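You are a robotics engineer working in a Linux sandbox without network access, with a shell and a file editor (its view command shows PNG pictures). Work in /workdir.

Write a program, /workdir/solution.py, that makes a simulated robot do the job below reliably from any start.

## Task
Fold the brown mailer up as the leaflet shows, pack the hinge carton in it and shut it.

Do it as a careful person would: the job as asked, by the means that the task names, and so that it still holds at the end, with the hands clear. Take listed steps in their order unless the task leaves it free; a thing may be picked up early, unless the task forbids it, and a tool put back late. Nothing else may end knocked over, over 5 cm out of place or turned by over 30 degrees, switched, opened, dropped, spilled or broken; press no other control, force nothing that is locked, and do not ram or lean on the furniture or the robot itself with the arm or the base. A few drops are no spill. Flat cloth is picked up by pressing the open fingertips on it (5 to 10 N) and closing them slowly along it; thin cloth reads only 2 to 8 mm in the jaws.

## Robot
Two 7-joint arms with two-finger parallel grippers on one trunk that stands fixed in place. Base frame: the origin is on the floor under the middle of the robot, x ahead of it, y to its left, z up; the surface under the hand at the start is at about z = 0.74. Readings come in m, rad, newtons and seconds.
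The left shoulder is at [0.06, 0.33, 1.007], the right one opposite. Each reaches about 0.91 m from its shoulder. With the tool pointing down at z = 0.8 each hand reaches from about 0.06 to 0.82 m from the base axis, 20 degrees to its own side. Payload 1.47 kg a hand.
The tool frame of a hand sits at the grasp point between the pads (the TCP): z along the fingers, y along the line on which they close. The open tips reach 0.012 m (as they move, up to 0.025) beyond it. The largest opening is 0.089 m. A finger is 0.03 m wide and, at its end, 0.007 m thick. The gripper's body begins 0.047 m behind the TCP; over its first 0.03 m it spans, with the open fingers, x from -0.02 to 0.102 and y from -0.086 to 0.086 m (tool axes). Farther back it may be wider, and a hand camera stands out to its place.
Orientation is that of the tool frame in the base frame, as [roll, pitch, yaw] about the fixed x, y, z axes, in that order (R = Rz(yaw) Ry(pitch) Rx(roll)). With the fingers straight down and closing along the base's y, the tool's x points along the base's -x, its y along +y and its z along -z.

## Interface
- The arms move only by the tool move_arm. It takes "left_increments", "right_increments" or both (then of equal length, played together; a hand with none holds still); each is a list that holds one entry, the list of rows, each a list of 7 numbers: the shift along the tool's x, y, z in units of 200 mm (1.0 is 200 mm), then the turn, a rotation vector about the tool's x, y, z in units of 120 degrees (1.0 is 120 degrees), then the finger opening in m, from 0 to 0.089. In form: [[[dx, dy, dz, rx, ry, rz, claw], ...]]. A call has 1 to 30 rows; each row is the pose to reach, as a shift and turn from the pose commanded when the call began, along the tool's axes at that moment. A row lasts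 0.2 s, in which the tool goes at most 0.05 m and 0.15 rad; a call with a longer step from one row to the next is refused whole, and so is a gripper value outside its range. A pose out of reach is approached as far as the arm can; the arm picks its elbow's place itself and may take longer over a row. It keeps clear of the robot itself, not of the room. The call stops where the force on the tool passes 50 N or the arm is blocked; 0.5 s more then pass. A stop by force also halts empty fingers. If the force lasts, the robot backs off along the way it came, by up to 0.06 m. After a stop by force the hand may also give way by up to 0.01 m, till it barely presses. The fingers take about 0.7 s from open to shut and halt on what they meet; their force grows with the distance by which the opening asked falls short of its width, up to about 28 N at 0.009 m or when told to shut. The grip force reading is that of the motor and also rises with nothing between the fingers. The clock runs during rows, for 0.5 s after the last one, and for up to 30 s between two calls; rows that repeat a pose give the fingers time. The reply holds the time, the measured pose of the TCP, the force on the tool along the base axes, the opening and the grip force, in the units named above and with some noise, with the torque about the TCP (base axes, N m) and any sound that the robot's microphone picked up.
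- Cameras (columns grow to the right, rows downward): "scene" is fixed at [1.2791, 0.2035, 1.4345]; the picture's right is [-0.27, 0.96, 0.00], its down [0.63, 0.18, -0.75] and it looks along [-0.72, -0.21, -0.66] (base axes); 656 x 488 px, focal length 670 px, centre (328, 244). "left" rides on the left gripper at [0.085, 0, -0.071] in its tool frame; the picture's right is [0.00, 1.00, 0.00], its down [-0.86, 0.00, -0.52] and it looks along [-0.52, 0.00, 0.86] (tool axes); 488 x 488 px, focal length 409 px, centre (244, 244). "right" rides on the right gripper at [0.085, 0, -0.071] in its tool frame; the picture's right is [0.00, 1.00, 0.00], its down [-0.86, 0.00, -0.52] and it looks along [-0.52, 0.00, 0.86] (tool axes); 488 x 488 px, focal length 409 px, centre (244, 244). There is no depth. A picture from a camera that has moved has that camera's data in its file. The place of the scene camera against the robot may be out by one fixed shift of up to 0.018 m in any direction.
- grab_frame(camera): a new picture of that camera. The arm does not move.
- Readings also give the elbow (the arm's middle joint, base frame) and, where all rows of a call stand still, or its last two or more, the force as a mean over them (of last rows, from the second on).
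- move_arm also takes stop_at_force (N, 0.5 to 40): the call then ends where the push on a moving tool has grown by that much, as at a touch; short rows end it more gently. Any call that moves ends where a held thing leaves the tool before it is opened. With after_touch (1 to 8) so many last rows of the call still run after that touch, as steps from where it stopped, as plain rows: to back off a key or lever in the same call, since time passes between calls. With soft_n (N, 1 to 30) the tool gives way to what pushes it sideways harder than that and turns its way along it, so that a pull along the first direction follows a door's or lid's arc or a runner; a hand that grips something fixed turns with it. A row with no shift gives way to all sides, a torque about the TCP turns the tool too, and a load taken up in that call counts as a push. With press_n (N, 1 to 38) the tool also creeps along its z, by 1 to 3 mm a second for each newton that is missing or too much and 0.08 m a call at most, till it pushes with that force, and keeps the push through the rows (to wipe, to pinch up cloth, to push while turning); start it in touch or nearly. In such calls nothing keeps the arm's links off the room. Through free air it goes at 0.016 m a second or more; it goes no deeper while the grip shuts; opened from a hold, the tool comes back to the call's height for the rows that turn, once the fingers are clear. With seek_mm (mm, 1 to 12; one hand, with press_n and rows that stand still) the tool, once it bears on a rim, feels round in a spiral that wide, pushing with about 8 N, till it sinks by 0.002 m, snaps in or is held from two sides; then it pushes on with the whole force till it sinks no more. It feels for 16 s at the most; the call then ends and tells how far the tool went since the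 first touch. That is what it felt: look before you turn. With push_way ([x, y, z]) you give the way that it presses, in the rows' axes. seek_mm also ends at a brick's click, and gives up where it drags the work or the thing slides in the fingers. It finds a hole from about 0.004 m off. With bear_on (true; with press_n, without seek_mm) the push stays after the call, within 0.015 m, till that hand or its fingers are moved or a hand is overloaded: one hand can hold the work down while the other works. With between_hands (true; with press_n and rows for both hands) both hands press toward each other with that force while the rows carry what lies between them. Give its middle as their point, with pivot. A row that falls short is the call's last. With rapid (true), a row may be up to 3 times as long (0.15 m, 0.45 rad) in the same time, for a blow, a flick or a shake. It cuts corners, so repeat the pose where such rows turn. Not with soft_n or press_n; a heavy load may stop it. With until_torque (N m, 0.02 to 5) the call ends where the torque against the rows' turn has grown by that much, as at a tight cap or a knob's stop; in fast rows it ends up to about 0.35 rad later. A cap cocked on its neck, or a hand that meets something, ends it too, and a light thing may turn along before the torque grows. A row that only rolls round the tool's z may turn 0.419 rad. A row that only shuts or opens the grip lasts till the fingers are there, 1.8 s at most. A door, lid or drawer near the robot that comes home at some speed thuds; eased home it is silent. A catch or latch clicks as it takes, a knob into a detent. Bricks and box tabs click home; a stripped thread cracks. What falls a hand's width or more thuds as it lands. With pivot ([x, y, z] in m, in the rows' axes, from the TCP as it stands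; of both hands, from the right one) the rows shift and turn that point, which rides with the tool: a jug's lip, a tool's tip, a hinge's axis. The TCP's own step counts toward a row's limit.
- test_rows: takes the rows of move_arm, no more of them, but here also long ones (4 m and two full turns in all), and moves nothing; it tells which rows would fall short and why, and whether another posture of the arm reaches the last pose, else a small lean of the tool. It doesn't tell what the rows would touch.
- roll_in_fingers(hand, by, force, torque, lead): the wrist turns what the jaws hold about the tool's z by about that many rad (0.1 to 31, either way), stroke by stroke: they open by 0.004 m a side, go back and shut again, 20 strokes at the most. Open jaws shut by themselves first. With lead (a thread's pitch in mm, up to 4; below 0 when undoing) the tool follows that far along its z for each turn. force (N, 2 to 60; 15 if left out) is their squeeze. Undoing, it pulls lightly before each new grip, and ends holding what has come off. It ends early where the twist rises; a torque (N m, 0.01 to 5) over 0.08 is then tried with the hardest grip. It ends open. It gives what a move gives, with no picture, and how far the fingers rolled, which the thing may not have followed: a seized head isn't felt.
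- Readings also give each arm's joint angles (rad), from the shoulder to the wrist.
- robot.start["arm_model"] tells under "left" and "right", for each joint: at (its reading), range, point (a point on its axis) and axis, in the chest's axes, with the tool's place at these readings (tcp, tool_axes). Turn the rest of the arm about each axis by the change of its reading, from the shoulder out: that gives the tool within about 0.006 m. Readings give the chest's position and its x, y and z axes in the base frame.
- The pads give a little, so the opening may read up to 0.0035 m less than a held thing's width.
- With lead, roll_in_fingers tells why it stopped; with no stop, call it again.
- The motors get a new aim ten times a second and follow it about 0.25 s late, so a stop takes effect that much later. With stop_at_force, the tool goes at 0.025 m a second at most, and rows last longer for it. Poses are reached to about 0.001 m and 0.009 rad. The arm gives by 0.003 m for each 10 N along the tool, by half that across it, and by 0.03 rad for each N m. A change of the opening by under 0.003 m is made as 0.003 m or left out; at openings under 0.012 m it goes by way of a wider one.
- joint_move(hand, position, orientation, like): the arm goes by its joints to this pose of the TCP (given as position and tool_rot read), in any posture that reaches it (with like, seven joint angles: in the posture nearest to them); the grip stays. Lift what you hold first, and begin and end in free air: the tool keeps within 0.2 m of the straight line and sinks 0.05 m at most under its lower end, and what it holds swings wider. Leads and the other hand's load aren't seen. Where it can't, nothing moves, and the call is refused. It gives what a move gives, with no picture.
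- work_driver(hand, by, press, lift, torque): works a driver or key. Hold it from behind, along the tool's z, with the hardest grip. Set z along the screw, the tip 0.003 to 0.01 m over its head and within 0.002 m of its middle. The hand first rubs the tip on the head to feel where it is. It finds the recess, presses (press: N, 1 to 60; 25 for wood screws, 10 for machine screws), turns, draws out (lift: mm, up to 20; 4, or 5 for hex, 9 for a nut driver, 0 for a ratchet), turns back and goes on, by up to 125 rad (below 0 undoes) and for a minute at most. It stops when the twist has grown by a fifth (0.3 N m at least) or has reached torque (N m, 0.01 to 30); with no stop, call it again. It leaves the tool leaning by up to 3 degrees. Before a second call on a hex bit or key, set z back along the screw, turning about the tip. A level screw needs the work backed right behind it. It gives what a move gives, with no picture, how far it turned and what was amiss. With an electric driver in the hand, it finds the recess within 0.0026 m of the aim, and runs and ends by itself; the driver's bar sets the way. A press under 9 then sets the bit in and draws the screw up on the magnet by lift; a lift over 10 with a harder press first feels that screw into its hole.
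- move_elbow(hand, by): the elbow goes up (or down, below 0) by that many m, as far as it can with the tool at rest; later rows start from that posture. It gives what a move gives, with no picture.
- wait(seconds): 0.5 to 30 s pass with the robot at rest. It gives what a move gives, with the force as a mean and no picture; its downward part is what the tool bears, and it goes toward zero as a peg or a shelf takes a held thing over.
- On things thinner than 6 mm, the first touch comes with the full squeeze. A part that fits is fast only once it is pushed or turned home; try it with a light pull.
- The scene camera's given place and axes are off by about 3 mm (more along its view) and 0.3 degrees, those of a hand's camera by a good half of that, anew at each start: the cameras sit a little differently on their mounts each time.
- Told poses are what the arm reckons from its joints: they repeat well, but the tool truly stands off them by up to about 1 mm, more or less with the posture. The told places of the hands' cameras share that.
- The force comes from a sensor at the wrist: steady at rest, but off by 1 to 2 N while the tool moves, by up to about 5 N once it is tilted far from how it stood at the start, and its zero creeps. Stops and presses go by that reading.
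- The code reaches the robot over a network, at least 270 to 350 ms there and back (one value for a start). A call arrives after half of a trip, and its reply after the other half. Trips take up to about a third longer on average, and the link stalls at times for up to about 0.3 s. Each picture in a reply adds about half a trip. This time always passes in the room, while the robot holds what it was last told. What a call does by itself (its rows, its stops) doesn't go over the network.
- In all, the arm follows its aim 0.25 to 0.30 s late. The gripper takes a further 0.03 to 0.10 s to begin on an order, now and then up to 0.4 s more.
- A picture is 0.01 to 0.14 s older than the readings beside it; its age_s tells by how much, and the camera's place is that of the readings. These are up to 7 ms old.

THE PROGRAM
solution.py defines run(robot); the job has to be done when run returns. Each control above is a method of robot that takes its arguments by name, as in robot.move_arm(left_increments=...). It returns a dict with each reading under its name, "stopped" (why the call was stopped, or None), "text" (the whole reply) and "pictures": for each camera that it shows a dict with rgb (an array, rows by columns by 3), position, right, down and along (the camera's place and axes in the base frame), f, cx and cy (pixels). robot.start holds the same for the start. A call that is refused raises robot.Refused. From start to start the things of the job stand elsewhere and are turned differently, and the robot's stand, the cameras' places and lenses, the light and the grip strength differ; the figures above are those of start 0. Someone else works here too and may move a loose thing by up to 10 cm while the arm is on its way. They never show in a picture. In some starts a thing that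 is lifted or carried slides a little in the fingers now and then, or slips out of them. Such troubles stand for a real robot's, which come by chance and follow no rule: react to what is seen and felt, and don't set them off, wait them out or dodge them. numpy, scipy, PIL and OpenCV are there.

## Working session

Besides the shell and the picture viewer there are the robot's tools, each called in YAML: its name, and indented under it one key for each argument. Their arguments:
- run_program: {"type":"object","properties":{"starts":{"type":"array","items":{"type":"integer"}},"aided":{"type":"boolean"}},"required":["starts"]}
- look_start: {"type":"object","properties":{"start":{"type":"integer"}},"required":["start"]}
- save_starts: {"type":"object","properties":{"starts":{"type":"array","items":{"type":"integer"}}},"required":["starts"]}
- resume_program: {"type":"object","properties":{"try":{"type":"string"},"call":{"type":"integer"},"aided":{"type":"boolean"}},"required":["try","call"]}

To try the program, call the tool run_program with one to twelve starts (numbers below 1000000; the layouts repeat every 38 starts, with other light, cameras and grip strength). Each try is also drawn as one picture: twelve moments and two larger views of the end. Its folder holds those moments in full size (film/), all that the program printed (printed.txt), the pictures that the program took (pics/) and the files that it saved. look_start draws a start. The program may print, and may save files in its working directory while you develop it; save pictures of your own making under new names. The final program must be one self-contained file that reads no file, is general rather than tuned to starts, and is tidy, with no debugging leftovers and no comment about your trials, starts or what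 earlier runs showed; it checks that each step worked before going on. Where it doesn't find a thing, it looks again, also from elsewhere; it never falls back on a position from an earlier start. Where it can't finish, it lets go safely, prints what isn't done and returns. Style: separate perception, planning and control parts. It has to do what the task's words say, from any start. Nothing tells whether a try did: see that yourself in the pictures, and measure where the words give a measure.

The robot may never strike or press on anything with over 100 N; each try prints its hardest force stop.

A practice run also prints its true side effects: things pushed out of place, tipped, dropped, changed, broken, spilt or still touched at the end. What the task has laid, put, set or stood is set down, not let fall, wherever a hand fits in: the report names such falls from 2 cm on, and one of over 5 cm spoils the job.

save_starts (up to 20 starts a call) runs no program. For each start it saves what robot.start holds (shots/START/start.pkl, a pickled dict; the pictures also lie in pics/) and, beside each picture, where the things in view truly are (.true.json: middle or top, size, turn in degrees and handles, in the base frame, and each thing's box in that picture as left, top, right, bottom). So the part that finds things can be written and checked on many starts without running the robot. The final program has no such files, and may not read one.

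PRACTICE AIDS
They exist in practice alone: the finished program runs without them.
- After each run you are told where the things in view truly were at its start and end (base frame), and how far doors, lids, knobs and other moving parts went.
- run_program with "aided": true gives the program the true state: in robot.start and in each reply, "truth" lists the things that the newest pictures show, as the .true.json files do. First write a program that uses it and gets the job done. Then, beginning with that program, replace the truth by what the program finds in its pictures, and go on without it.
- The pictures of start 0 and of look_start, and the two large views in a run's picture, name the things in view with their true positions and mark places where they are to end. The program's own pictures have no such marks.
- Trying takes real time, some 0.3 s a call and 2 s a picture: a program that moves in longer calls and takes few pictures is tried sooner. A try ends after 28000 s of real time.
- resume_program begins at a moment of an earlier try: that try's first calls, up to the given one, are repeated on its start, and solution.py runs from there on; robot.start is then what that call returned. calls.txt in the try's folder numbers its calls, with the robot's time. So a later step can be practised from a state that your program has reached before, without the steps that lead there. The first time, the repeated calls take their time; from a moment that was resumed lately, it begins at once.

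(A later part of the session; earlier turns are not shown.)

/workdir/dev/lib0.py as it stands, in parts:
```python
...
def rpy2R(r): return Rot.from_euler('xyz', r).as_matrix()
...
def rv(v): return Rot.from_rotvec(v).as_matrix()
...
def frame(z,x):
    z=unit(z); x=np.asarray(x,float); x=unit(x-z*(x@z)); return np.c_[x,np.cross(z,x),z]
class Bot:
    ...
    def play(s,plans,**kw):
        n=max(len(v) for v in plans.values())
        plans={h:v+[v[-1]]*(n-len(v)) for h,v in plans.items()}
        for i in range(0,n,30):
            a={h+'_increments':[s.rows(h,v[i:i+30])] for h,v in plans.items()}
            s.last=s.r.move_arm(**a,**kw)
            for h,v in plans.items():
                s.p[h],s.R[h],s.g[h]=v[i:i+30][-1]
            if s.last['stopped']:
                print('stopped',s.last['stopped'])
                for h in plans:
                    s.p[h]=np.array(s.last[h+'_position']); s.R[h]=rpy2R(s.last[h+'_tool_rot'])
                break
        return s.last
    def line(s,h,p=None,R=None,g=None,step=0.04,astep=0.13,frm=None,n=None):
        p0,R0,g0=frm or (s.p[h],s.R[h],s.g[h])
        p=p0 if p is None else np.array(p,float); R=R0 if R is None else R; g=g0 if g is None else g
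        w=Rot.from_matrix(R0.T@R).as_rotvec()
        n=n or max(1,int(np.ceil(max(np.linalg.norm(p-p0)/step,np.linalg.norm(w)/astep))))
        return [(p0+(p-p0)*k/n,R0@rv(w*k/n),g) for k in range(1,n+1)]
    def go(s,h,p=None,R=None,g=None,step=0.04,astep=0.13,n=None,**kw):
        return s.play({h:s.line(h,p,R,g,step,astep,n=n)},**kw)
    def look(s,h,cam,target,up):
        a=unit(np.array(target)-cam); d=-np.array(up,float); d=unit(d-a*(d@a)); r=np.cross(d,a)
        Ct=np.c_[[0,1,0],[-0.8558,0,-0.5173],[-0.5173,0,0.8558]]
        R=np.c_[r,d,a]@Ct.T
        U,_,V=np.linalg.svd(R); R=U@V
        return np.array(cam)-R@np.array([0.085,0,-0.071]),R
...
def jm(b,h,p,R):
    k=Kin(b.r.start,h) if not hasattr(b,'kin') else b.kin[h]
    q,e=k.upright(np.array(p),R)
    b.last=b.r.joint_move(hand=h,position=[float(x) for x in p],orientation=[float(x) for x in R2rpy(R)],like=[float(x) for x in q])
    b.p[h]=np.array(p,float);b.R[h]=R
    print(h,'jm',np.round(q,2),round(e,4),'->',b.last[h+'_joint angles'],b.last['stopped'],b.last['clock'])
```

```bash
cd /workdir; cat > dev/e2.py <<'E'
def run(robot):
    b=Bot(robot)
    b.go('right',b.p['right']+[0,0,0.1])
    jm(b,'right',[0.35,-0.35,1.15],frame([0,0,-1],[0,1,0]))
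    pics=[]; T={}
    def snap(c):
        r=robot.grab_frame(camera=c); pics.append((c,r['pictures'][c],{k:v for k,v in r.items() if k.startswith(('left','right'))}))
    first=True
    for x,y,h in [(0.566,0.0,0.42),(0.43,0.08,0.2),(0.566,0.1,0.2),(0.70,0.08,0.2),(0.68,-0.04,0.2),(0.62,-0.11,0.2),(0.51,-0.11,0.2),(0.45,-0.04,0.2)]:
        p,R=b.look('left',np.array([x,y,0.74+h]),[x,y,0.74],[0,-1,0])
        if first: jm(b,'left',p,R); first=False
        else: b.go('left',p,R)
        print(b.last['left_joint angles'])
        snap('left')
    b.go('left',[0.4,0.3,1.0])
    # gripper seen by the other hand against the table
    jm(b,'right',[0.42,0.05,0.85],frame([0.2,1,0],[0,0,-1]))
    t=np.array([0.42,0.05,0.85])
    p,R=b.look('left',t+[0,0,0.30],t,[0,-1,0]); p=p+[0,-0.02,0]; jm(b,'left',p,R)
    for g in (0.089,0.04,0.0):
        b.go('right',g=g,n=6); snap('left')
    p,R=b.look('left',t+[0,0,0.17],t,[0,-1,0]); b.go('left',p,R)
    for g in (0.0,0.04):
        b.go('right',g=g,n=6); snap('left')
    p,R=b.look('left',t+[0,0,0.30],t,[0,-1,0]); p=p+[0,-0.03,0]; b.go('left',p,R)
    b.go('right',None,frame([0.2,1,0],[1,0,0]),0.0); snap('left')
    p,R=b.look('left',t+[0,0,0.17],t,[0,-1,0]); b.go('left',p,R);snap('left')
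    pickle.dump(pics,open('pics.pkl','wb'))
E
cat dev/lib0.py dev/e2.py > solution.py
```

```text
(no output)
```

run_program:
  starts: [24]

```text
start 24: the program ran to its end; ended at 55 s after 37 calls; force stops 0; side effects: none; picture: runs/005_start24/film.png
truly, at the start (base frame, m): brown mailer middle [0.566, 0.059, 0.741], turned -179.0 degrees; hinge carton middle [0.816, -0.001, 0.753], turned -17.0 degrees; brown mailer inside top [0.567, 0.055, 0.743], turned -179.0 degrees; mailer leaflet middle [0.55, -0.304, 0.873], turned 180.0 degrees; brown mailer right front ear middle [0.457, 0.132, 0.741], turned to -0.0 degrees (shut 90.0, open 0.0); brown mailer right wall top middle [0.424, 0.056, 0.741], turned to -0.0 degrees (shut 90.0, open 0.0); brown mailer right inner wall middle [0.396, 0.055, 0.741], turned to 0.0 degrees (shut 90.0, open 0.0); brown mailer right outer wall middle [0.452, 0.057, 0.741], turned to -0.0 degrees (shut 90.0, open 0.0); brown mailer front wall middle [0.565, 0.136, 0.741], turned to 0.0 degrees (shut 90.0, open 0.0); brown mailer right lid wing middle [0.475, -0.096, 0.741], turned to 0.0 degrees (shut 90.0, open 0.0); brown mailer tuck flap middle [0.572, -0.165, 0.741], turned to -0.0 degrees (shut 90.0, open 0.0); brown mailer right back ear middle [0.461, -0.019, 0.741], turned to 0.0 degrees (shut 90.0, open 0.0); brown mailer lid middle [0.57, -0.093, 0.741], turned to -0.0 degrees (shut 90.0, open 0.0); brown mailer back wall middle [0.568, -0.018, 0.741], turned to -0.0 degrees (shut 90.0, open 0.0); brown mailer left front ear middle [0.672, 0.138, 0.741], turned to -0.0 degrees (shut 90.0, open 0.0); brown mailer left lid wing middle [0.665, -0.092, 0.741], turned to 0.0 degrees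 (shut 90.0, open 0.0)
truly, at the end (base frame, m): brown mailer middle [0.566, 0.059, 0.741], turned -179.0 degrees; hinge carton middle [0.816, -0.001, 0.753], turned -17.0 degrees; brown mailer inside top [0.567, 0.055, 0.743], turned -179.0 degrees; brown mailer right wall top middle [0.424, 0.056, 0.741], turned to -0.0 degrees (shut 90.0, open 0.0); brown mailer right inner wall middle [0.396, 0.055, 0.741], turned to 0.0 degrees (shut 90.0, open 0.0); brown mailer right outer wall middle [0.452, 0.057, 0.741], turned to -0.0 degrees (shut 90.0, open 0.0); brown mailer right back ear middle [0.461, -0.019, 0.741], turned to 0.0 degrees (shut 90.0, open 0.0); brown mailer right front ear middle [0.457, 0.132, 0.741], turned to -0.0 degrees (shut 90.0, open 0.0); brown mailer right lid wing middle [0.475, -0.096, 0.741], turned to 0.0 degrees (shut 90.0, open 0.0); brown mailer back wall middle [0.568, -0.018, 0.741], turned to -0.0 degrees (shut 90.0, open 0.0); brown mailer front wall middle [0.565, 0.136, 0.741], turned to 0.0 degrees (shut 90.0, open 0.0); brown mailer lid middle [0.57, -0.093, 0.741], turned to -0.0 degrees (shut 90.0, open 0.0); brown mailer left outer wall middle [0.68, 0.062, 0.741], turned to -0.0 degrees (shut 90.0, open 0.0); brown mailer tuck flap middle [0.572, -0.165, 0.741], turned to -0.0 degrees (shut 90.0, open 0.0); brown mailer left back ear middle [0.675, -0.014, 0.741], turned to 0.0 degrees (shut 90.0, open 0.0); brown mailer left front ear middle [0.672, 0.138, 0.741], turned to -0.0 degrees (shut 90.0, open 0.0)
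truly, parts that move: brown mailer right front ear turns from 90 (shut) to 0 (open) degrees: -0 at the start, -0 to -0 on the way, -0 at the end; brown mailer right wall top turns from 90 (shut) to 0 (open) degrees: -0 at the start, -0 to -0 on the way, -0 at the end; brown mailer right inner wall turns from 90 (shut) to 0 (open) degrees: 0 at the start, 0 to 0 on the way, 0 at the end; brown mailer right outer wall turns from 90 (shut) to 0 (open) degrees: -0 at the start, -0 to -0 on the way, -0 at the end; brown mailer front wall turns from 90 (shut) to 0 (open) degrees: 0 at the start, 0 to 0 on the way, 0 at the end; brown mailer right lid wing turns from 90 (shut) to 0 (open) degrees: 0 at the start, 0 to 0 on the way, 0 at the end; brown mailer tuck flap turns from 90 (shut) to 0 (open) degrees: -0 at the start, -0 to -0 on the way, -0 at the end; brown mailer right back ear turns from 90 (shut) to 0 (open) degrees: 0 at the start, 0 to 0 on the way, 0 at the end
right jm [-0.07 -0.58 -0.    2.04 -0.    1.68 -1.64] 0.0 -> [-0.052, -0.581, -0.009, 2.037, -0.005, 1.684, -1.63] None 4.1
left jm [ 0.36  0.19 -0.01  1.67  0.57  1.14 -1.43] 0.0 -> [0.354, 0.197, -0.003, 1.663, 0.562, 1.143, -1.424] None 6.5
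[0.354, 0.197, -0.003, 1.663, 0.562, 1.143, -1.424]
[0.339, 0.028, 0.023, 2.501, 0.955, 0.634, -2.004]
[0.243, 0.377, -0.044, 2.019, 0.801, 0.806, -1.955]
[0.204, 0.791, -0.045, 1.356, 0.681, 1.014, -1.773]
[0.387, 0.833, -0.031, 1.302, 0.681, 0.918, -1.602]
[0.511, 0.735, 0.007, 1.482, 0.693, 0.768, -1.527]
[0.593, 0.456, 0.056, 1.943, 0.827, 0.557, -1.606]
[0.522, 0.223, 0.094, 2.272, 0.96, 0.515, -1.78]
solution.py:106: UserWarning: Gimbal lock detected. Setting third angle to zero since it is not possible to uniquely determine all angles.
  jm(b,'right',[0.42,0.05,0.85],frame([0.2,1,0],[0,0,-1]))
right jm [0.42 0.48 0.02 2.45 2.19 1.44 0.17] 0.0 -> [0.398, 0.482, 0.04, 2.445, 2.187, 1.433, 0.166] None 28.2
left jm [ 0.52 -0.3  -0.09  2.24  0.55  1.02 -1.39] 0.0 -> [0.515, -0.3, -0.086, 2.243, 0.548, 1.026, -1.389] None 30.6
```

```bash
cd /workdir; ls runs; cat runs/005*/printed.txt
```

```text
003_start24
004_start24
005_start24
right jm [-0.07 -0.58 -0.    2.04 -0.    1.68 -1.64] 0.0 -> [-0.052, -0.581, -0.009, 2.037, -0.005, 1.684, -1.63] None 4.1
left jm [ 0.36  0.19 -0.01  1.67  0.57  1.14 -1.43] 0.0 -> [0.354, 0.197, -0.003, 1.663, 0.562, 1.143, -1.424] None 6.5
[0.354, 0.197, -0.003, 1.663, 0.562, 1.143, -1.424]
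[0.339, 0.028, 0.023, 2.501, 0.955, 0.634, -2.004]
[0.243, 0.377, -0.044, 2.019, 0.801, 0.806, -1.955]
[0.204, 0.791, -0.045, 1.356, 0.681, 1.014, -1.773]
[0.387, 0.833, -0.031, 1.302, 0.681, 0.918, -1.602]
[0.511, 0.735, 0.007, 1.482, 0.693, 0.768, -1.527]
[0.593, 0.456, 0.056, 1.943, 0.827, 0.557, -1.606]
[0.522, 0.223, 0.094, 2.272, 0.96, 0.515, -1.78]
solution.py:106: UserWarning: Gimbal lock detected. Setting third angle to zero since it is not possible to uniquely determine all angles.
  jm(b,'right',[0.42,0.05,0.85],frame([0.2,1,0],[0,0,-1]))
right jm [0.42 0.48 0.02 2.45 2.19 1.44 0.17] 0.0 -> [0.398, 0.482, 0.04, 2.445, 2.187, 1.433, 0.166] None 28.2
left jm [ 0.52 -0.3  -0.09  2.24  0.55  1.02 -1.39] 0.0 -> [0.515, -0.3, -0.086, 2.243, 0.548, 1.026, -1.389] None 30.6
```

```bash
cd /workdir; sed -i 's/004_start24/005_start24/; s/P\[1:9\]/P[1:8]/; s/S=4000/S=3000/' dev/rect.py; python3 dev/rect.py; cat > dev/rect2.py <<'E'
import pickle,numpy as np,cv2
exec(open('dev/lib0.py').read())
P=pickle.load(open('runs/005_start24/pics.pkl','rb'))
out=[]
for i,(S,A0,A1,Z0,Z1) in [(8,(2000,-.1,.1,-.2,.04)),(9,(2000,-.1,.1,-.2,.04)),(10,(2000,-.1,.1,-.2,.04)),(13,(2000,-.1,.12,-.2,.04)),(11,(5000,-.04,.04,-.06,.036)),(12,(5000,-.04,.04,-.06,.036)),(14,(5000,-.04,.04,-.06,.036))]:
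    cam,p,r=P[i]; R=rpy2R(r['right_tool_rot']); c=np.array(r['right_position'])
    a,z=np.meshgrid(np.arange(A0,A1,1/S),np.arange(Z0,Z1,1/S))
    ax=R[:,1] if i<13 else R[:,0]
    W=c+a[...,None]*ax+z[...,None]*R[:,2]
    d=W-p['position']; zz=d@p['along']; u=p['cx']+p['f']*(d@p['right'])/zz; v=p['cy']+p['f']*(d@p['down'])/zz
    im=cv2.remap(p['rgb'],(u-.5).astype('f4'),(v-.5).astype('f4'),cv2.INTER_CUBIC)
    im=np.ascontiguousarray((255*(im/255.)**0.6).astype('u1')[...,::-1])
    st=0.02 if S<3000 else 0.01
    for aa in np.arange(-0.1,0.12,st):
        for z_ in np.arange(-0.2,0.04,st): cv2.circle(im,(int((aa-A0)*S),int((z_-Z0)*S)),1 if abs(aa)+abs(z_)>1e-4 else 3,(0,0,255),-1)
    out.append(im[:480])
w=sum(o.shape[1] for o in out[:4]); top=np.hstack(out[:4]); bot=np.hstack(out[4:]); bot=np.pad(bot,((0,0),(0,w-bot.shape[1]),(0,0)))
cv2.imwrite('pics/m.png',np.vstack([top,bot]))
E
python3 dev/rect2.py
```

```text
Traceback (most recent call last):
  File "/workdir/dev/rect2.py", line 6, in <module>
    cam,p,r=P[i]; R=rpy2R(r['right_tool_rot']); c=np.array(r['right_position'])
                          ~^^^^^^^^^^^^^^^^^^
KeyError: 'right_tool_rot'
```

View /workdir/pics/rect.png

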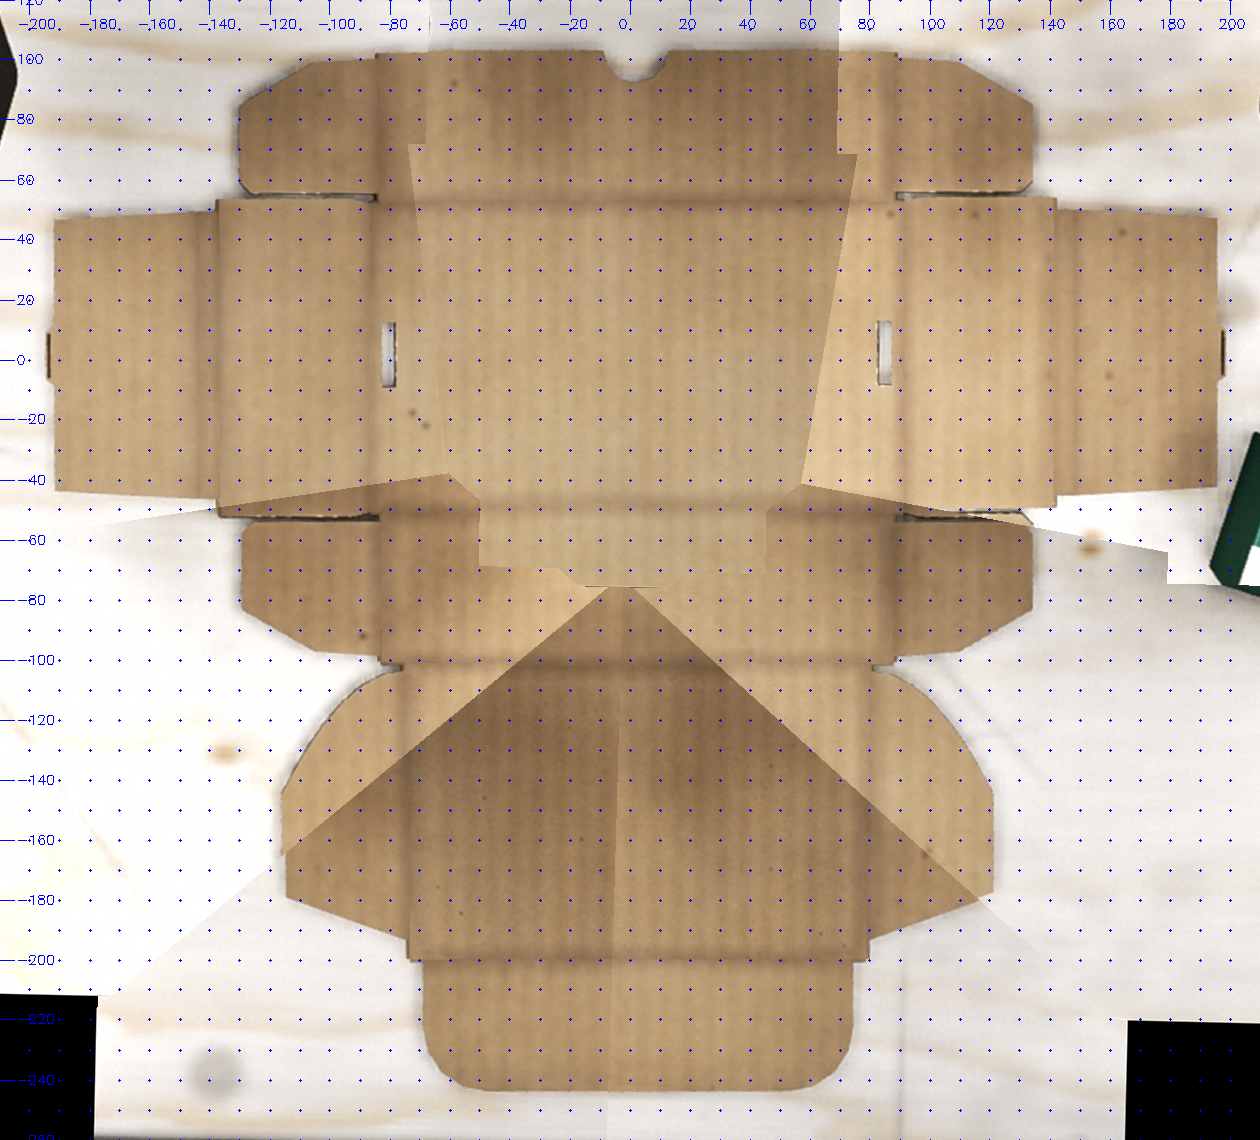

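View /workdir/pics/m.png

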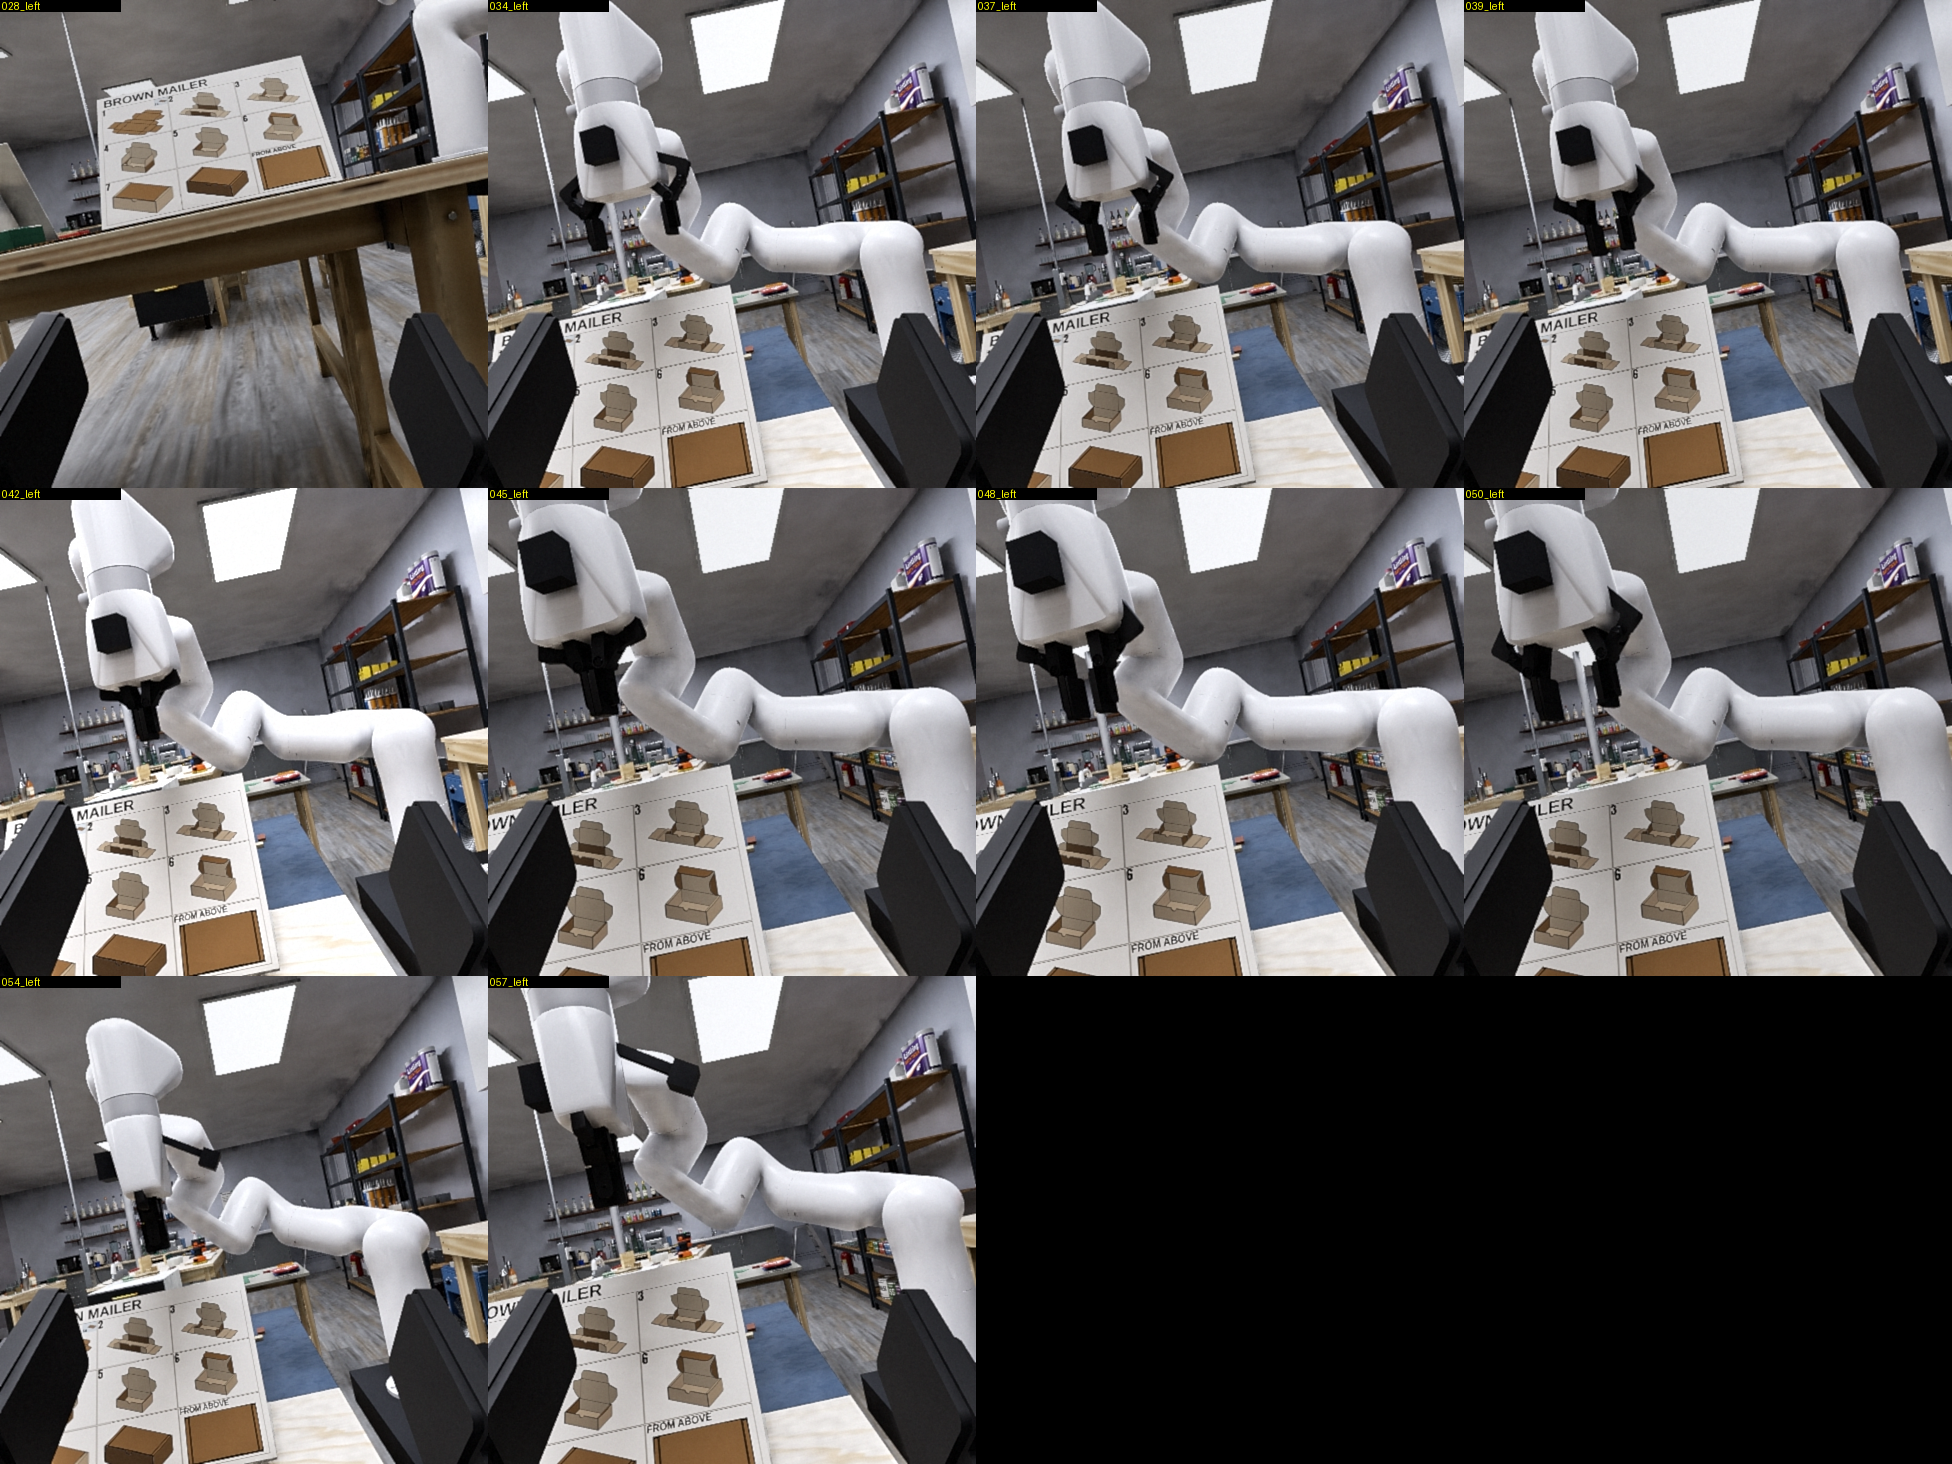

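```bash
cd /workdir; sed -i "s/R=rpy2R(r\['right_tool_rot'\]); c=np.array(r\['right_position'\])/R=frame([0.2,1,0],[0,0,-1] if i<13 else [1,0,0]); c=np.array([0.42,0.05,0.85])/" dev/rect2.py; python3 dev/rect2.py && echo ok
```

```text
ok
```

View /workdir/pics/m.png

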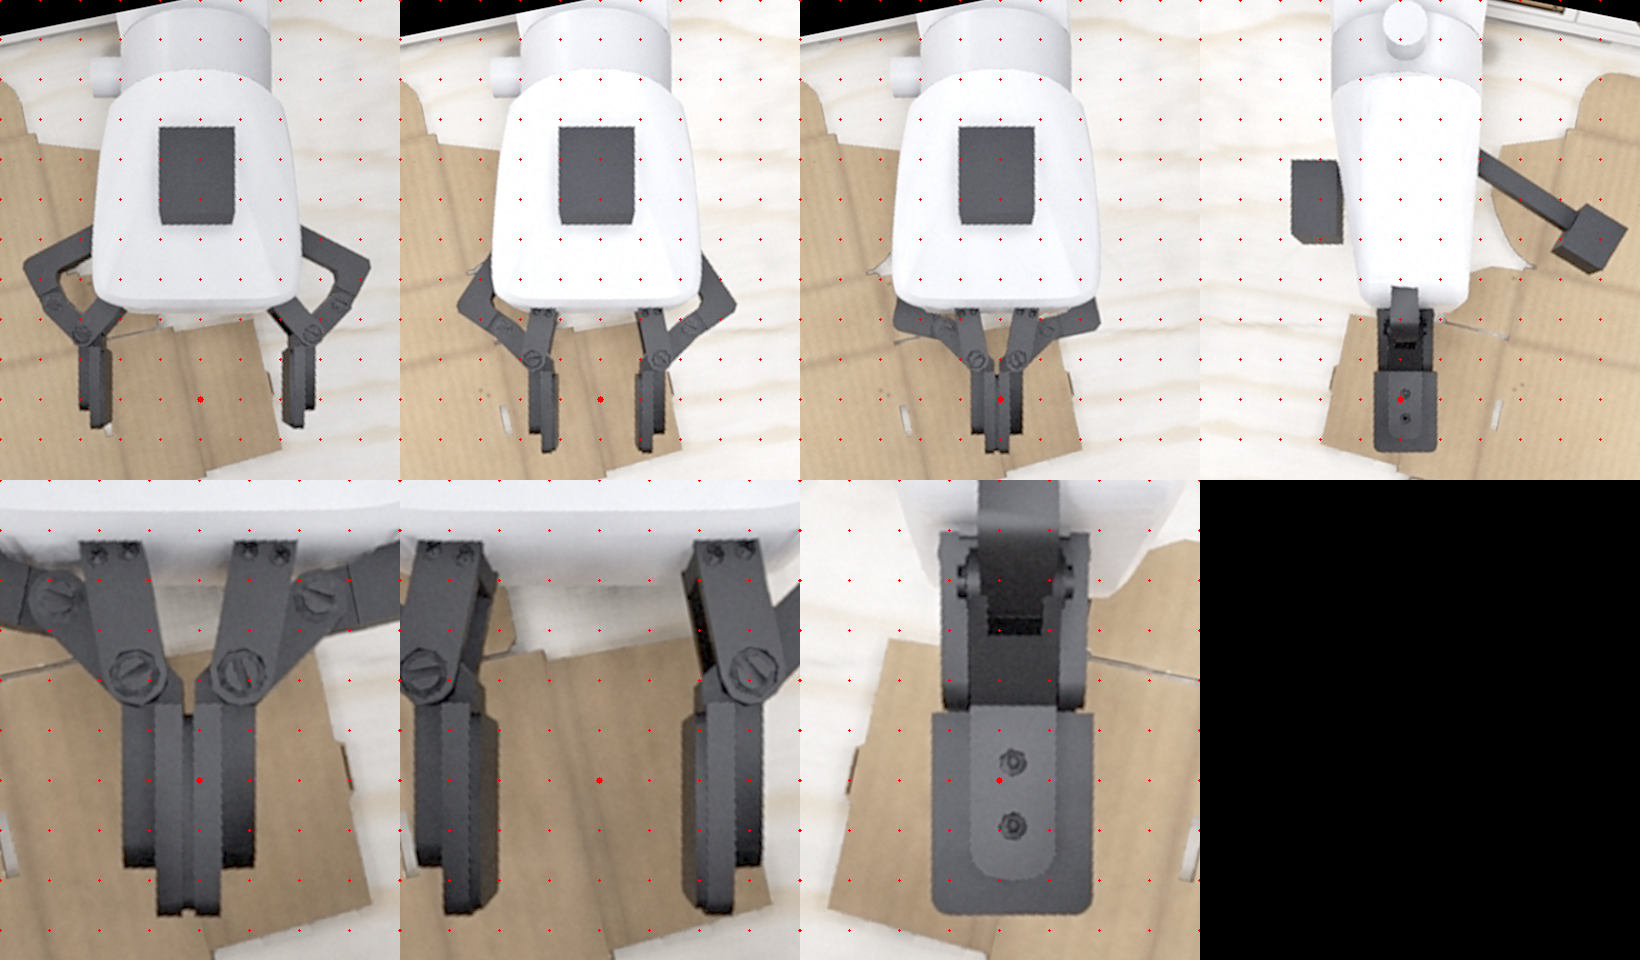

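```bash
cd /workdir; cat >> dev/lib0.py <<'E'
def ext(g): return 0.012+np.sqrt(0.055**2-(g/2-0.009)**2)-0.04204
def truth(b,cams=('scene',)):
    T={}
    for c in cams:
        r=b.r.grab_frame(camera=c)
        for t in r.get('truth',[]): T[t['name'].replace('brown mailer ','')]=t
    return T
def show(b,tag,cams=('scene',)):
    T=truth(b,cams); m=T.get('brown mailer',{})
    print(tag,'t=%.1f'%b.last['clock'],m.get('centre'),m.get('yaw'),m.get('tilt'),{k:t['now'] for k,t in T.items() if abs(t.get('now',0))>0.5})
    return T
def FF(b,h): return np.array(b.last[h+'_contact_force'])
class Box:
    def __init__(s,x,y,yaw):
        s.o=np.array([x,y,0.74]); s.R=rv([0,0,yaw])
    def P(s,p): return s.o+s.R@np.array(p,float)/1000
    def pose(s,pt,z,x,tip=(0,0,0),g=0.0):
        R=s.R@frame(z,x)
        return s.P(pt)-R@(np.array(tip)/1000+[0,0,ext(g)]),R,g
    def loc(s,b,h,tip=(0,0,0)):
        R=rpy2R(b.last[h+'_tool_rot'])
        return np.round(s.R.T@(np.array(b.last[h+'_position'])+R@(np.array(tip)/1000+[0,0,ext(b.g[h])])-s.o)*1000,1)
def sd(a): return np.sin(np.radians(a))
def cd(a): return np.cos(np.radians(a))
E
cat > dev/e3.py <<'E'
def run(robot):
    b=Bot(robot); B=Box(0.5663,0.0593,np.radians(1.3))
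    p,R,g=B.pose([-50,-30,200],[0.2,0.2,-1],[0,-1,0])
    jm(b,'right',p,R)
    b.go('right',*B.pose([-50,-30,15],[0.2,0.2,-1],[0,-1,0]))
    b.go('right',*B.pose([-50,-30,-5],[0.2,0.2,-1],[0,-1,0]),stop_at_force=12)
    print(B.loc(b,'right'),FF(b,'right'))
    X=[1,0,0]  # tool y = -v
    tip=(0,6,0)
    p,R,g=B.pose([35,112,200],[0,0,-1],X,tip); jm(b,'left',p,R)
    b.go('left',*B.pose([35,112,10],[0,0,-1],X,tip))
    b.go('left',*B.pose([35,112,-3],[0,0,-1],X,tip),stop_at_force=2,step=0.002)
    l=B.loc(b,'left',tip); print('table',l,FF(b,'left'),FF(b,'right'))
    z0=l[2]+1.0
    b.go('left',*B.pose([35,106,z0],[0,0,-1],X,tip))
    print(B.loc(b,'left',tip),FF(b,'left'))
    b.go('left',*B.pose([35,97,z0],[0,0,-1],X,tip),stop_at_force=2,step=0.001)
    l=B.loc(b,'left',tip); print('edge',l,FF(b,'left'),FF(b,'right'))
    e=l[1]-0.5
    def P(th,r,a,dz=0): return B.pose([35,51.5+r*cd(th),z0+r*sd(th)+dz],[0,-sd(a),-cd(a)],X,tip)
    r0=e-51.5
    for th in (4,10,20,30):
        b.play({'left':b.line('left',*P(th,r0,th*1.0),step=0.002,astep=0.06)})
        print(th,B.loc(b,'left',tip),FF(b,'left')); show(b,th)
    def P2(th,r=40,a=45): return B.pose([35,51.5+r*cd(th)+1.5*sd(th),1.5+r*sd(th)-1.5*cd(th)],[0,-sd(a),-cd(a)],X,tip)
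    cur=30
    for top in (60,90,110,130):
        b.play({'left':b.line('left',*P2(cur),step=0.004)+[P2(t) for t in range(cur,top+1,5)]+[P2(top)]*3})
        print(top,B.loc(b,'left',tip),FF(b,'left')); show(b,('held',top))
        b.play({'left':[P2(t) for t in range(top,19,-10)]}); cur=20
        show(b,('free',top)); robot.wait(seconds=5); show(b,('later',top))
E
cat dev/lib0.py dev/e3.py > solution.py
```

```text
(no output)
```

run_program:
  starts: [24]
  aided: true

```text
start 24: the program ran to its end; ended at 89 s after 40 calls; force stops 0; side effects: rb box is still touched; picture: runs/006_start24/film.png
truly, at the start (base frame, m): brown mailer middle [0.566, 0.059, 0.741], turned -179.0 degrees; hinge carton middle [0.816, -0.001, 0.753], turned -17.0 degrees; brown mailer inside top [0.567, 0.055, 0.743], turned -179.0 degrees; mailer leaflet middle [0.55, -0.304, 0.873], turned 180.0 degrees; brown mailer right front ear middle [0.457, 0.132, 0.741], turned to -0.0 degrees (shut 90.0, open 0.0); brown mailer right wall top middle [0.424, 0.056, 0.741], turned to -0.0 degrees (shut 90.0, open 0.0); brown mailer right inner wall middle [0.396, 0.055, 0.741], turned to 0.0 degrees (shut 90.0, open 0.0); brown mailer right outer wall middle [0.452, 0.057, 0.741], turned to -0.0 degrees (shut 90.0, open 0.0); brown mailer front wall middle [0.565, 0.136, 0.741], turned to 0.0 degrees (shut 90.0, open 0.0); brown mailer right lid wing middle [0.475, -0.096, 0.741], turned to 0.0 degrees (shut 90.0, open 0.0); brown mailer tuck flap middle [0.572, -0.165, 0.741], turned to -0.0 degrees (shut 90.0, open 0.0); brown mailer right back ear middle [0.461, -0.019, 0.741], turned to 0.0 degrees (shut 90.0, open 0.0); brown mailer lid middle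 [0.57, -0.093, 0.741], turned to -0.0 degrees (shut 90.0, open 0.0); brown mailer back wall middle [0.568, -0.018, 0.741], turned to -0.0 degrees (shut 90.0, open 0.0); brown mailer left front ear middle [0.672, 0.138, 0.741], turned to -0.0 degrees (shut 90.0, open 0.0); brown mailer left lid wing middle [0.665, -0.092, 0.741], turned to 0.0 degrees (shut 90.0, open 0.0)
truly, at the end (base frame, m): brown mailer middle [0.567, 0.06, 0.741], turned -179.0 degrees; hinge carton middle [0.816, -0.001, 0.753], turned -17.0 degrees; brown mailer inside top [0.567, 0.056, 0.743], turned -179.0 degrees; brown mailer front wall middle [0.565, 0.136, 0.742], turned to -0.0 degrees (shut 90.0, open 0.0); brown mailer right back ear middle [0.461, -0.019, 0.742], turned to 0.0 degrees (shut 90.0, open 0.0); brown mailer right outer wall middle [0.453, 0.057, 0.742], turned to 0.0 degrees (shut 90.0, open 0.0); brown mailer back wall middle [0.569, -0.017, 0.741], turned to 0.0 degrees (shut 90.0, open 0.0); brown mailer left front ear middle [0.672, 0.138, 0.742], turned to 0.0 degrees (shut 90.0, open 0.0); brown mailer right wall top middle [0.424, 0.056, 0.742], turned to -0.0 degrees (shut 90.0, open 0.0); brown mailer right inner wall middle [0.396, 0.055, 0.742], turned to -0.0 degrees (shut 90.0, open 0.0); brown mailer right front ear middle [0.458, 0.133, 0.741], turned to 0.0 degrees (shut 90.0, open 0.0); brown mailer right lid wing middle [0.475, -0.096, 0.741], turned to 0.0 degrees (shut 90.0, open 0.0); brown mailer lid middle [0.571, -0.093, 0.741], turned to -0.0 degrees (shut 90.0, open 0.0); brown mailer left outer wall middle [0.681, 0.063, 0.742], turned to 0.0 degrees (shut 90.0, open 0.0); brown mailer left wall top middle [0.71, 0.063, 0.742], turned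 to -0.0 degrees (shut 90.0, open 0.0); brown mailer left back ear middle [0.676, -0.013, 0.741], turned to 0.0 degrees (shut 90.0, open 0.0)
truly, parts that move: brown mailer right front ear turns from 90 (shut) to 0 (open) degrees: -0 at the start, -0 to -0 on the way, 0 at the end; brown mailer right wall top turns from 90 (shut) to 0 (open) degrees: -0 at the start, -0 to -0 on the way, -0 at the end; brown mailer right inner wall turns from 90 (shut) to 0 (open) degrees: 0 at the start, 0 to 0 on the way, -0 at the end; brown mailer right outer wall turns from 90 (shut) to 0 (open) degrees: -0 at the start, -0 to -0 on the way, 0 at the end; brown mailer front wall turns from 90 (shut) to 0 (open) degrees: 0 at the start, 0 to 0 on the way, -0 at the end; brown mailer right lid wing turns from 90 (shut) to 0 (open) degrees: 0 at the start, 0 to 0 on the way, 0 at the end; brown mailer tuck flap turns from 90 (shut) to 0 (open) degrees: -0 at the start, -0 to -0 on the way, -0 at the end; brown mailer right back ear turns from 90 (shut) to 0 (open) degrees: 0 at the start, 0 to 0 on the way, 0 at the end
right jm [0.65 0.17 0.   1.94 0.06 0.77 2.14] 0.0 -> [0.646, 0.166, 0.005, 1.936, 0.061, 0.77, 2.138] None 6.0
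stopped stopped in row 1 (right hand): the force on the tool changed by as much as was asked; the commanded pose now lies on the row's line, as far along as the tool got
[-48.8 -29.4   6.2] [0.6 0.6 1.7]
left jm [0.27 0.3  0.   1.66 0.   1.18 0.3 ] 0.0 -> [0.264, 0.305, 0.014, 1.658, -0.005, 1.182, 0.304] None 14.0
stopped stopped in row 7 (left hand): the force on the tool changed by as much as was asked; the commanded pose now lies on the row's line, as far along as the tool got
table [ 34.7 112.2  -1.6] [0.1 0.2 0.3] [0.2 0.2 1.6]
[ 35.2 105.8  -0.6] [0.2 0.4 0.2]
stopped stopped in row 5 (left hand): the force on the tool changed by as much as was asked; the commanded pose now lies on the row's line, as far along as the tool got
edge [ 36.  103.    0.8] [-0.2  0.7  2.5] [0.1 0.2 0.7]
4 [ 34.  102.8   1.5] [0.2 0.2 0.4]
4 t=22.7 [0.567, 0.06, 0.742] -179.0 0 {}
10 [ 34.7 102.5   7.1] [ 0.2 -0.1  0.1]
10 t=24.6 [0.567, 0.06, 0.742] -179.0 0 {}
20 [34.4 99.3 15.4] [0.3 0.  0.3]
20 t=26.8 [0.567, 0.06, 0.742] -179.0 0 {}
30 [33.9 95.2 23.5] [0.3 0.2 0.3]
30 t=28.8 [0.567, 0.06, 0.742] -179.0 0 {}
60 [34.1 73.6 33.8] [-0.1  0.4  0.2]
('held', 60) t=32.7 [0.567, 0.06, 0.742] -179.0 0 {}
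('free', 60) t=35.0 [0.567, 0.06, 0.742] -179.0 0 {}
('later', 60) t=35.0 [0.567, 0.06, 0.742] -179.0 0 {}
90 [34.3 53.5 40. ] [-0.1  0.3  0.4]
('held', 90) t=46.4 [0.567, 0.06, 0.742] -179.0 0 {}
('free', 90) t=49.4 [0.567, 0.06, 0.742] -179.0 0 {}
('later', 90) t=49.4 [0.567, 0.06, 0.742] -179.0 0 {}
110 [33.5 39.3 38.1] [0.  0.3 0.1]
('held', 110) t=61.7 [0.567, 0.06, 0.742] -179.0 0 {}
('free', 110) t=65.0 [0.567, 0.06, 0.742] -179.0 0 {}
('later', 110) t=65.0 [0.567, 0.06, 0.742] -179.0 0 {}
130 [34.  27.5 32.1] [0.  0.5 0.3]
('held', 130) t=78.0 [0.567, 0.06, 0.741] -179.0 0 {}
('free', 130) t=81.7 [0.567, 0.06, 0.741] -179.0 0 {}
('later', 130) t=81.7 [0.567, 0.06, 0.741] -179.0 0 {}
```

```bash
cd /workdir; cat $(ls -d runs/* | tail -1)/printed.txt
```

```text
right jm [0.65 0.17 0.   1.94 0.06 0.77 2.14] 0.0 -> [0.646, 0.166, 0.005, 1.936, 0.061, 0.77, 2.138] None 6.0
stopped stopped in row 1 (right hand): the force on the tool changed by as much as was asked; the commanded pose now lies on the row's line, as far along as the tool got
[-48.8 -29.4   6.2] [0.6 0.6 1.7]
left jm [0.27 0.3  0.   1.66 0.   1.18 0.3 ] 0.0 -> [0.264, 0.305, 0.014, 1.658, -0.005, 1.182, 0.304] None 14.0
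stopped stopped in row 7 (left hand): the force on the tool changed by as much as was asked; the commanded pose now lies on the row's line, as far along as the tool got
table [ 34.7 112.2  -1.6] [0.1 0.2 0.3] [0.2 0.2 1.6]
[ 35.2 105.8  -0.6] [0.2 0.4 0.2]
stopped stopped in row 5 (left hand): the force on the tool changed by as much as was asked; the commanded pose now lies on the row's line, as far along as the tool got
edge [ 36.  103.    0.8] [-0.2  0.7  2.5] [0.1 0.2 0.7]
4 [ 34.  102.8   1.5] [0.2 0.2 0.4]
4 t=22.7 [0.567, 0.06, 0.742] -179.0 0 {}
10 [ 34.7 102.5   7.1] [ 0.2 -0.1  0.1]
10 t=24.6 [0.567, 0.06, 0.742] -179.0 0 {}
20 [34.4 99.3 15.4] [0.3 0.  0.3]
20 t=26.8 [0.567, 0.06, 0.742] -179.0 0 {}
30 [33.9 95.2 23.5] [0.3 0.2 0.3]
30 t=28.8 [0.567, 0.06, 0.742] -179.0 0 {}
60 [34.1 73.6 33.8] [-0.1  0.4  0.2]
('held', 60) t=32.7 [0.567, 0.06, 0.742] -179.0 0 {}
('free', 60) t=35.0 [0.567, 0.06, 0.742] -179.0 0 {}
('later', 60) t=35.0 [0.567, 0.06, 0.742] -179.0 0 {}
90 [34.3 53.5 40. ] [-0.1  0.3  0.4]
('held', 90) t=46.4 [0.567, 0.06, 0.742] -179.0 0 {}
('free', 90) t=49.4 [0.567, 0.06, 0.742] -179.0 0 {}
('later', 90) t=49.4 [0.567, 0.06, 0.742] -179.0 0 {}
110 [33.5 39.3 38.1] [0.  0.3 0.1]
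('held', 110) t=61.7 [0.567, 0.06, 0.742] -179.0 0 {}
('free', 110) t=65.0 [0.567, 0.06, 0.742] -179.0 0 {}
('later', 110) t=65.0 [0.567, 0.06, 0.742] -179.0 0 {}
130 [34.  27.5 32.1] [0.  0.5 0.3]
('held', 130) t=78.0 [0.567, 0.06, 0.741] -179.0 0 {}
('free', 130) t=81.7 [0.567, 0.06, 0.741] -179.0 0 {}
('later', 130) t=81.7 [0.567, 0.06, 0.741] -179.0 0 {}
```

```bash
cd /workdir; sed -i "s/print('stopped',s.last\['stopped'\])/print('STOP',s.last['stopped'][11:70])/" dev/lib0.py; cat > dev/e3.py <<'E'
def run(robot):
    b=Bot(robot); B=Box(0.5663,0.0593,np.radians(1.3))
    p,R,g=B.pose([-50,-30,200],[0.2,0,-1],[0,-1,0])
    jm(b,'right',p,R)
    b.go('right',*B.pose([-50,-30,15],[0.2,0,-1],[0,-1,0]))
    for z in (5,3,1,-1,-2):
        b.go('right',*B.pose([-50,-30,z],[0.2,0,-1],[0,-1,0]),n=2)
        print(z,B.loc(b,'right'),FF(b,'right'))
    X=[1,0,0]  # tool y = -v
    tip=(0,6,0)
    p,R,g=B.pose([35,112,200],[0,0,-1],X,tip); jm(b,'left',p,R)
    b.go('left',*B.pose([35,112,10],[0,0,-1],X,tip))
    for z in (1,0,-1,-2,-3,-4,-2):
        b.go('left',*B.pose([35,112,z],[0,0,-1],X,tip),n=2)
        print(z,B.loc(b,'left',tip),FF(b,'left'))
    z0=-2
    for v in (106,104,103,102,101,100,99):
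        b.go('left',*B.pose([35,v,z0],[0,0,-1],X,tip),n=3)
        print(v,B.loc(b,'left',tip),FF(b,'left'),FF(b,'right'))
    def P(th,r,a,dz=0): return B.pose([35,51.5+r*cd(th),z0+r*sd(th)+dz],[0,-sd(a),-cd(a)],X,tip)
    r0=99-51.5
    for th in (2,4,10,20,30):
        b.play({'left':b.line('left',*P(th,r0,0),step=0.002,astep=0.06)})
        print(th,B.loc(b,'left',tip),FF(b,'left')); show(b,th)
    robot.grab_frame(camera='left')
E
cat dev/lib0.py dev/e3.py > solution.py
```

```text
(no output)
```

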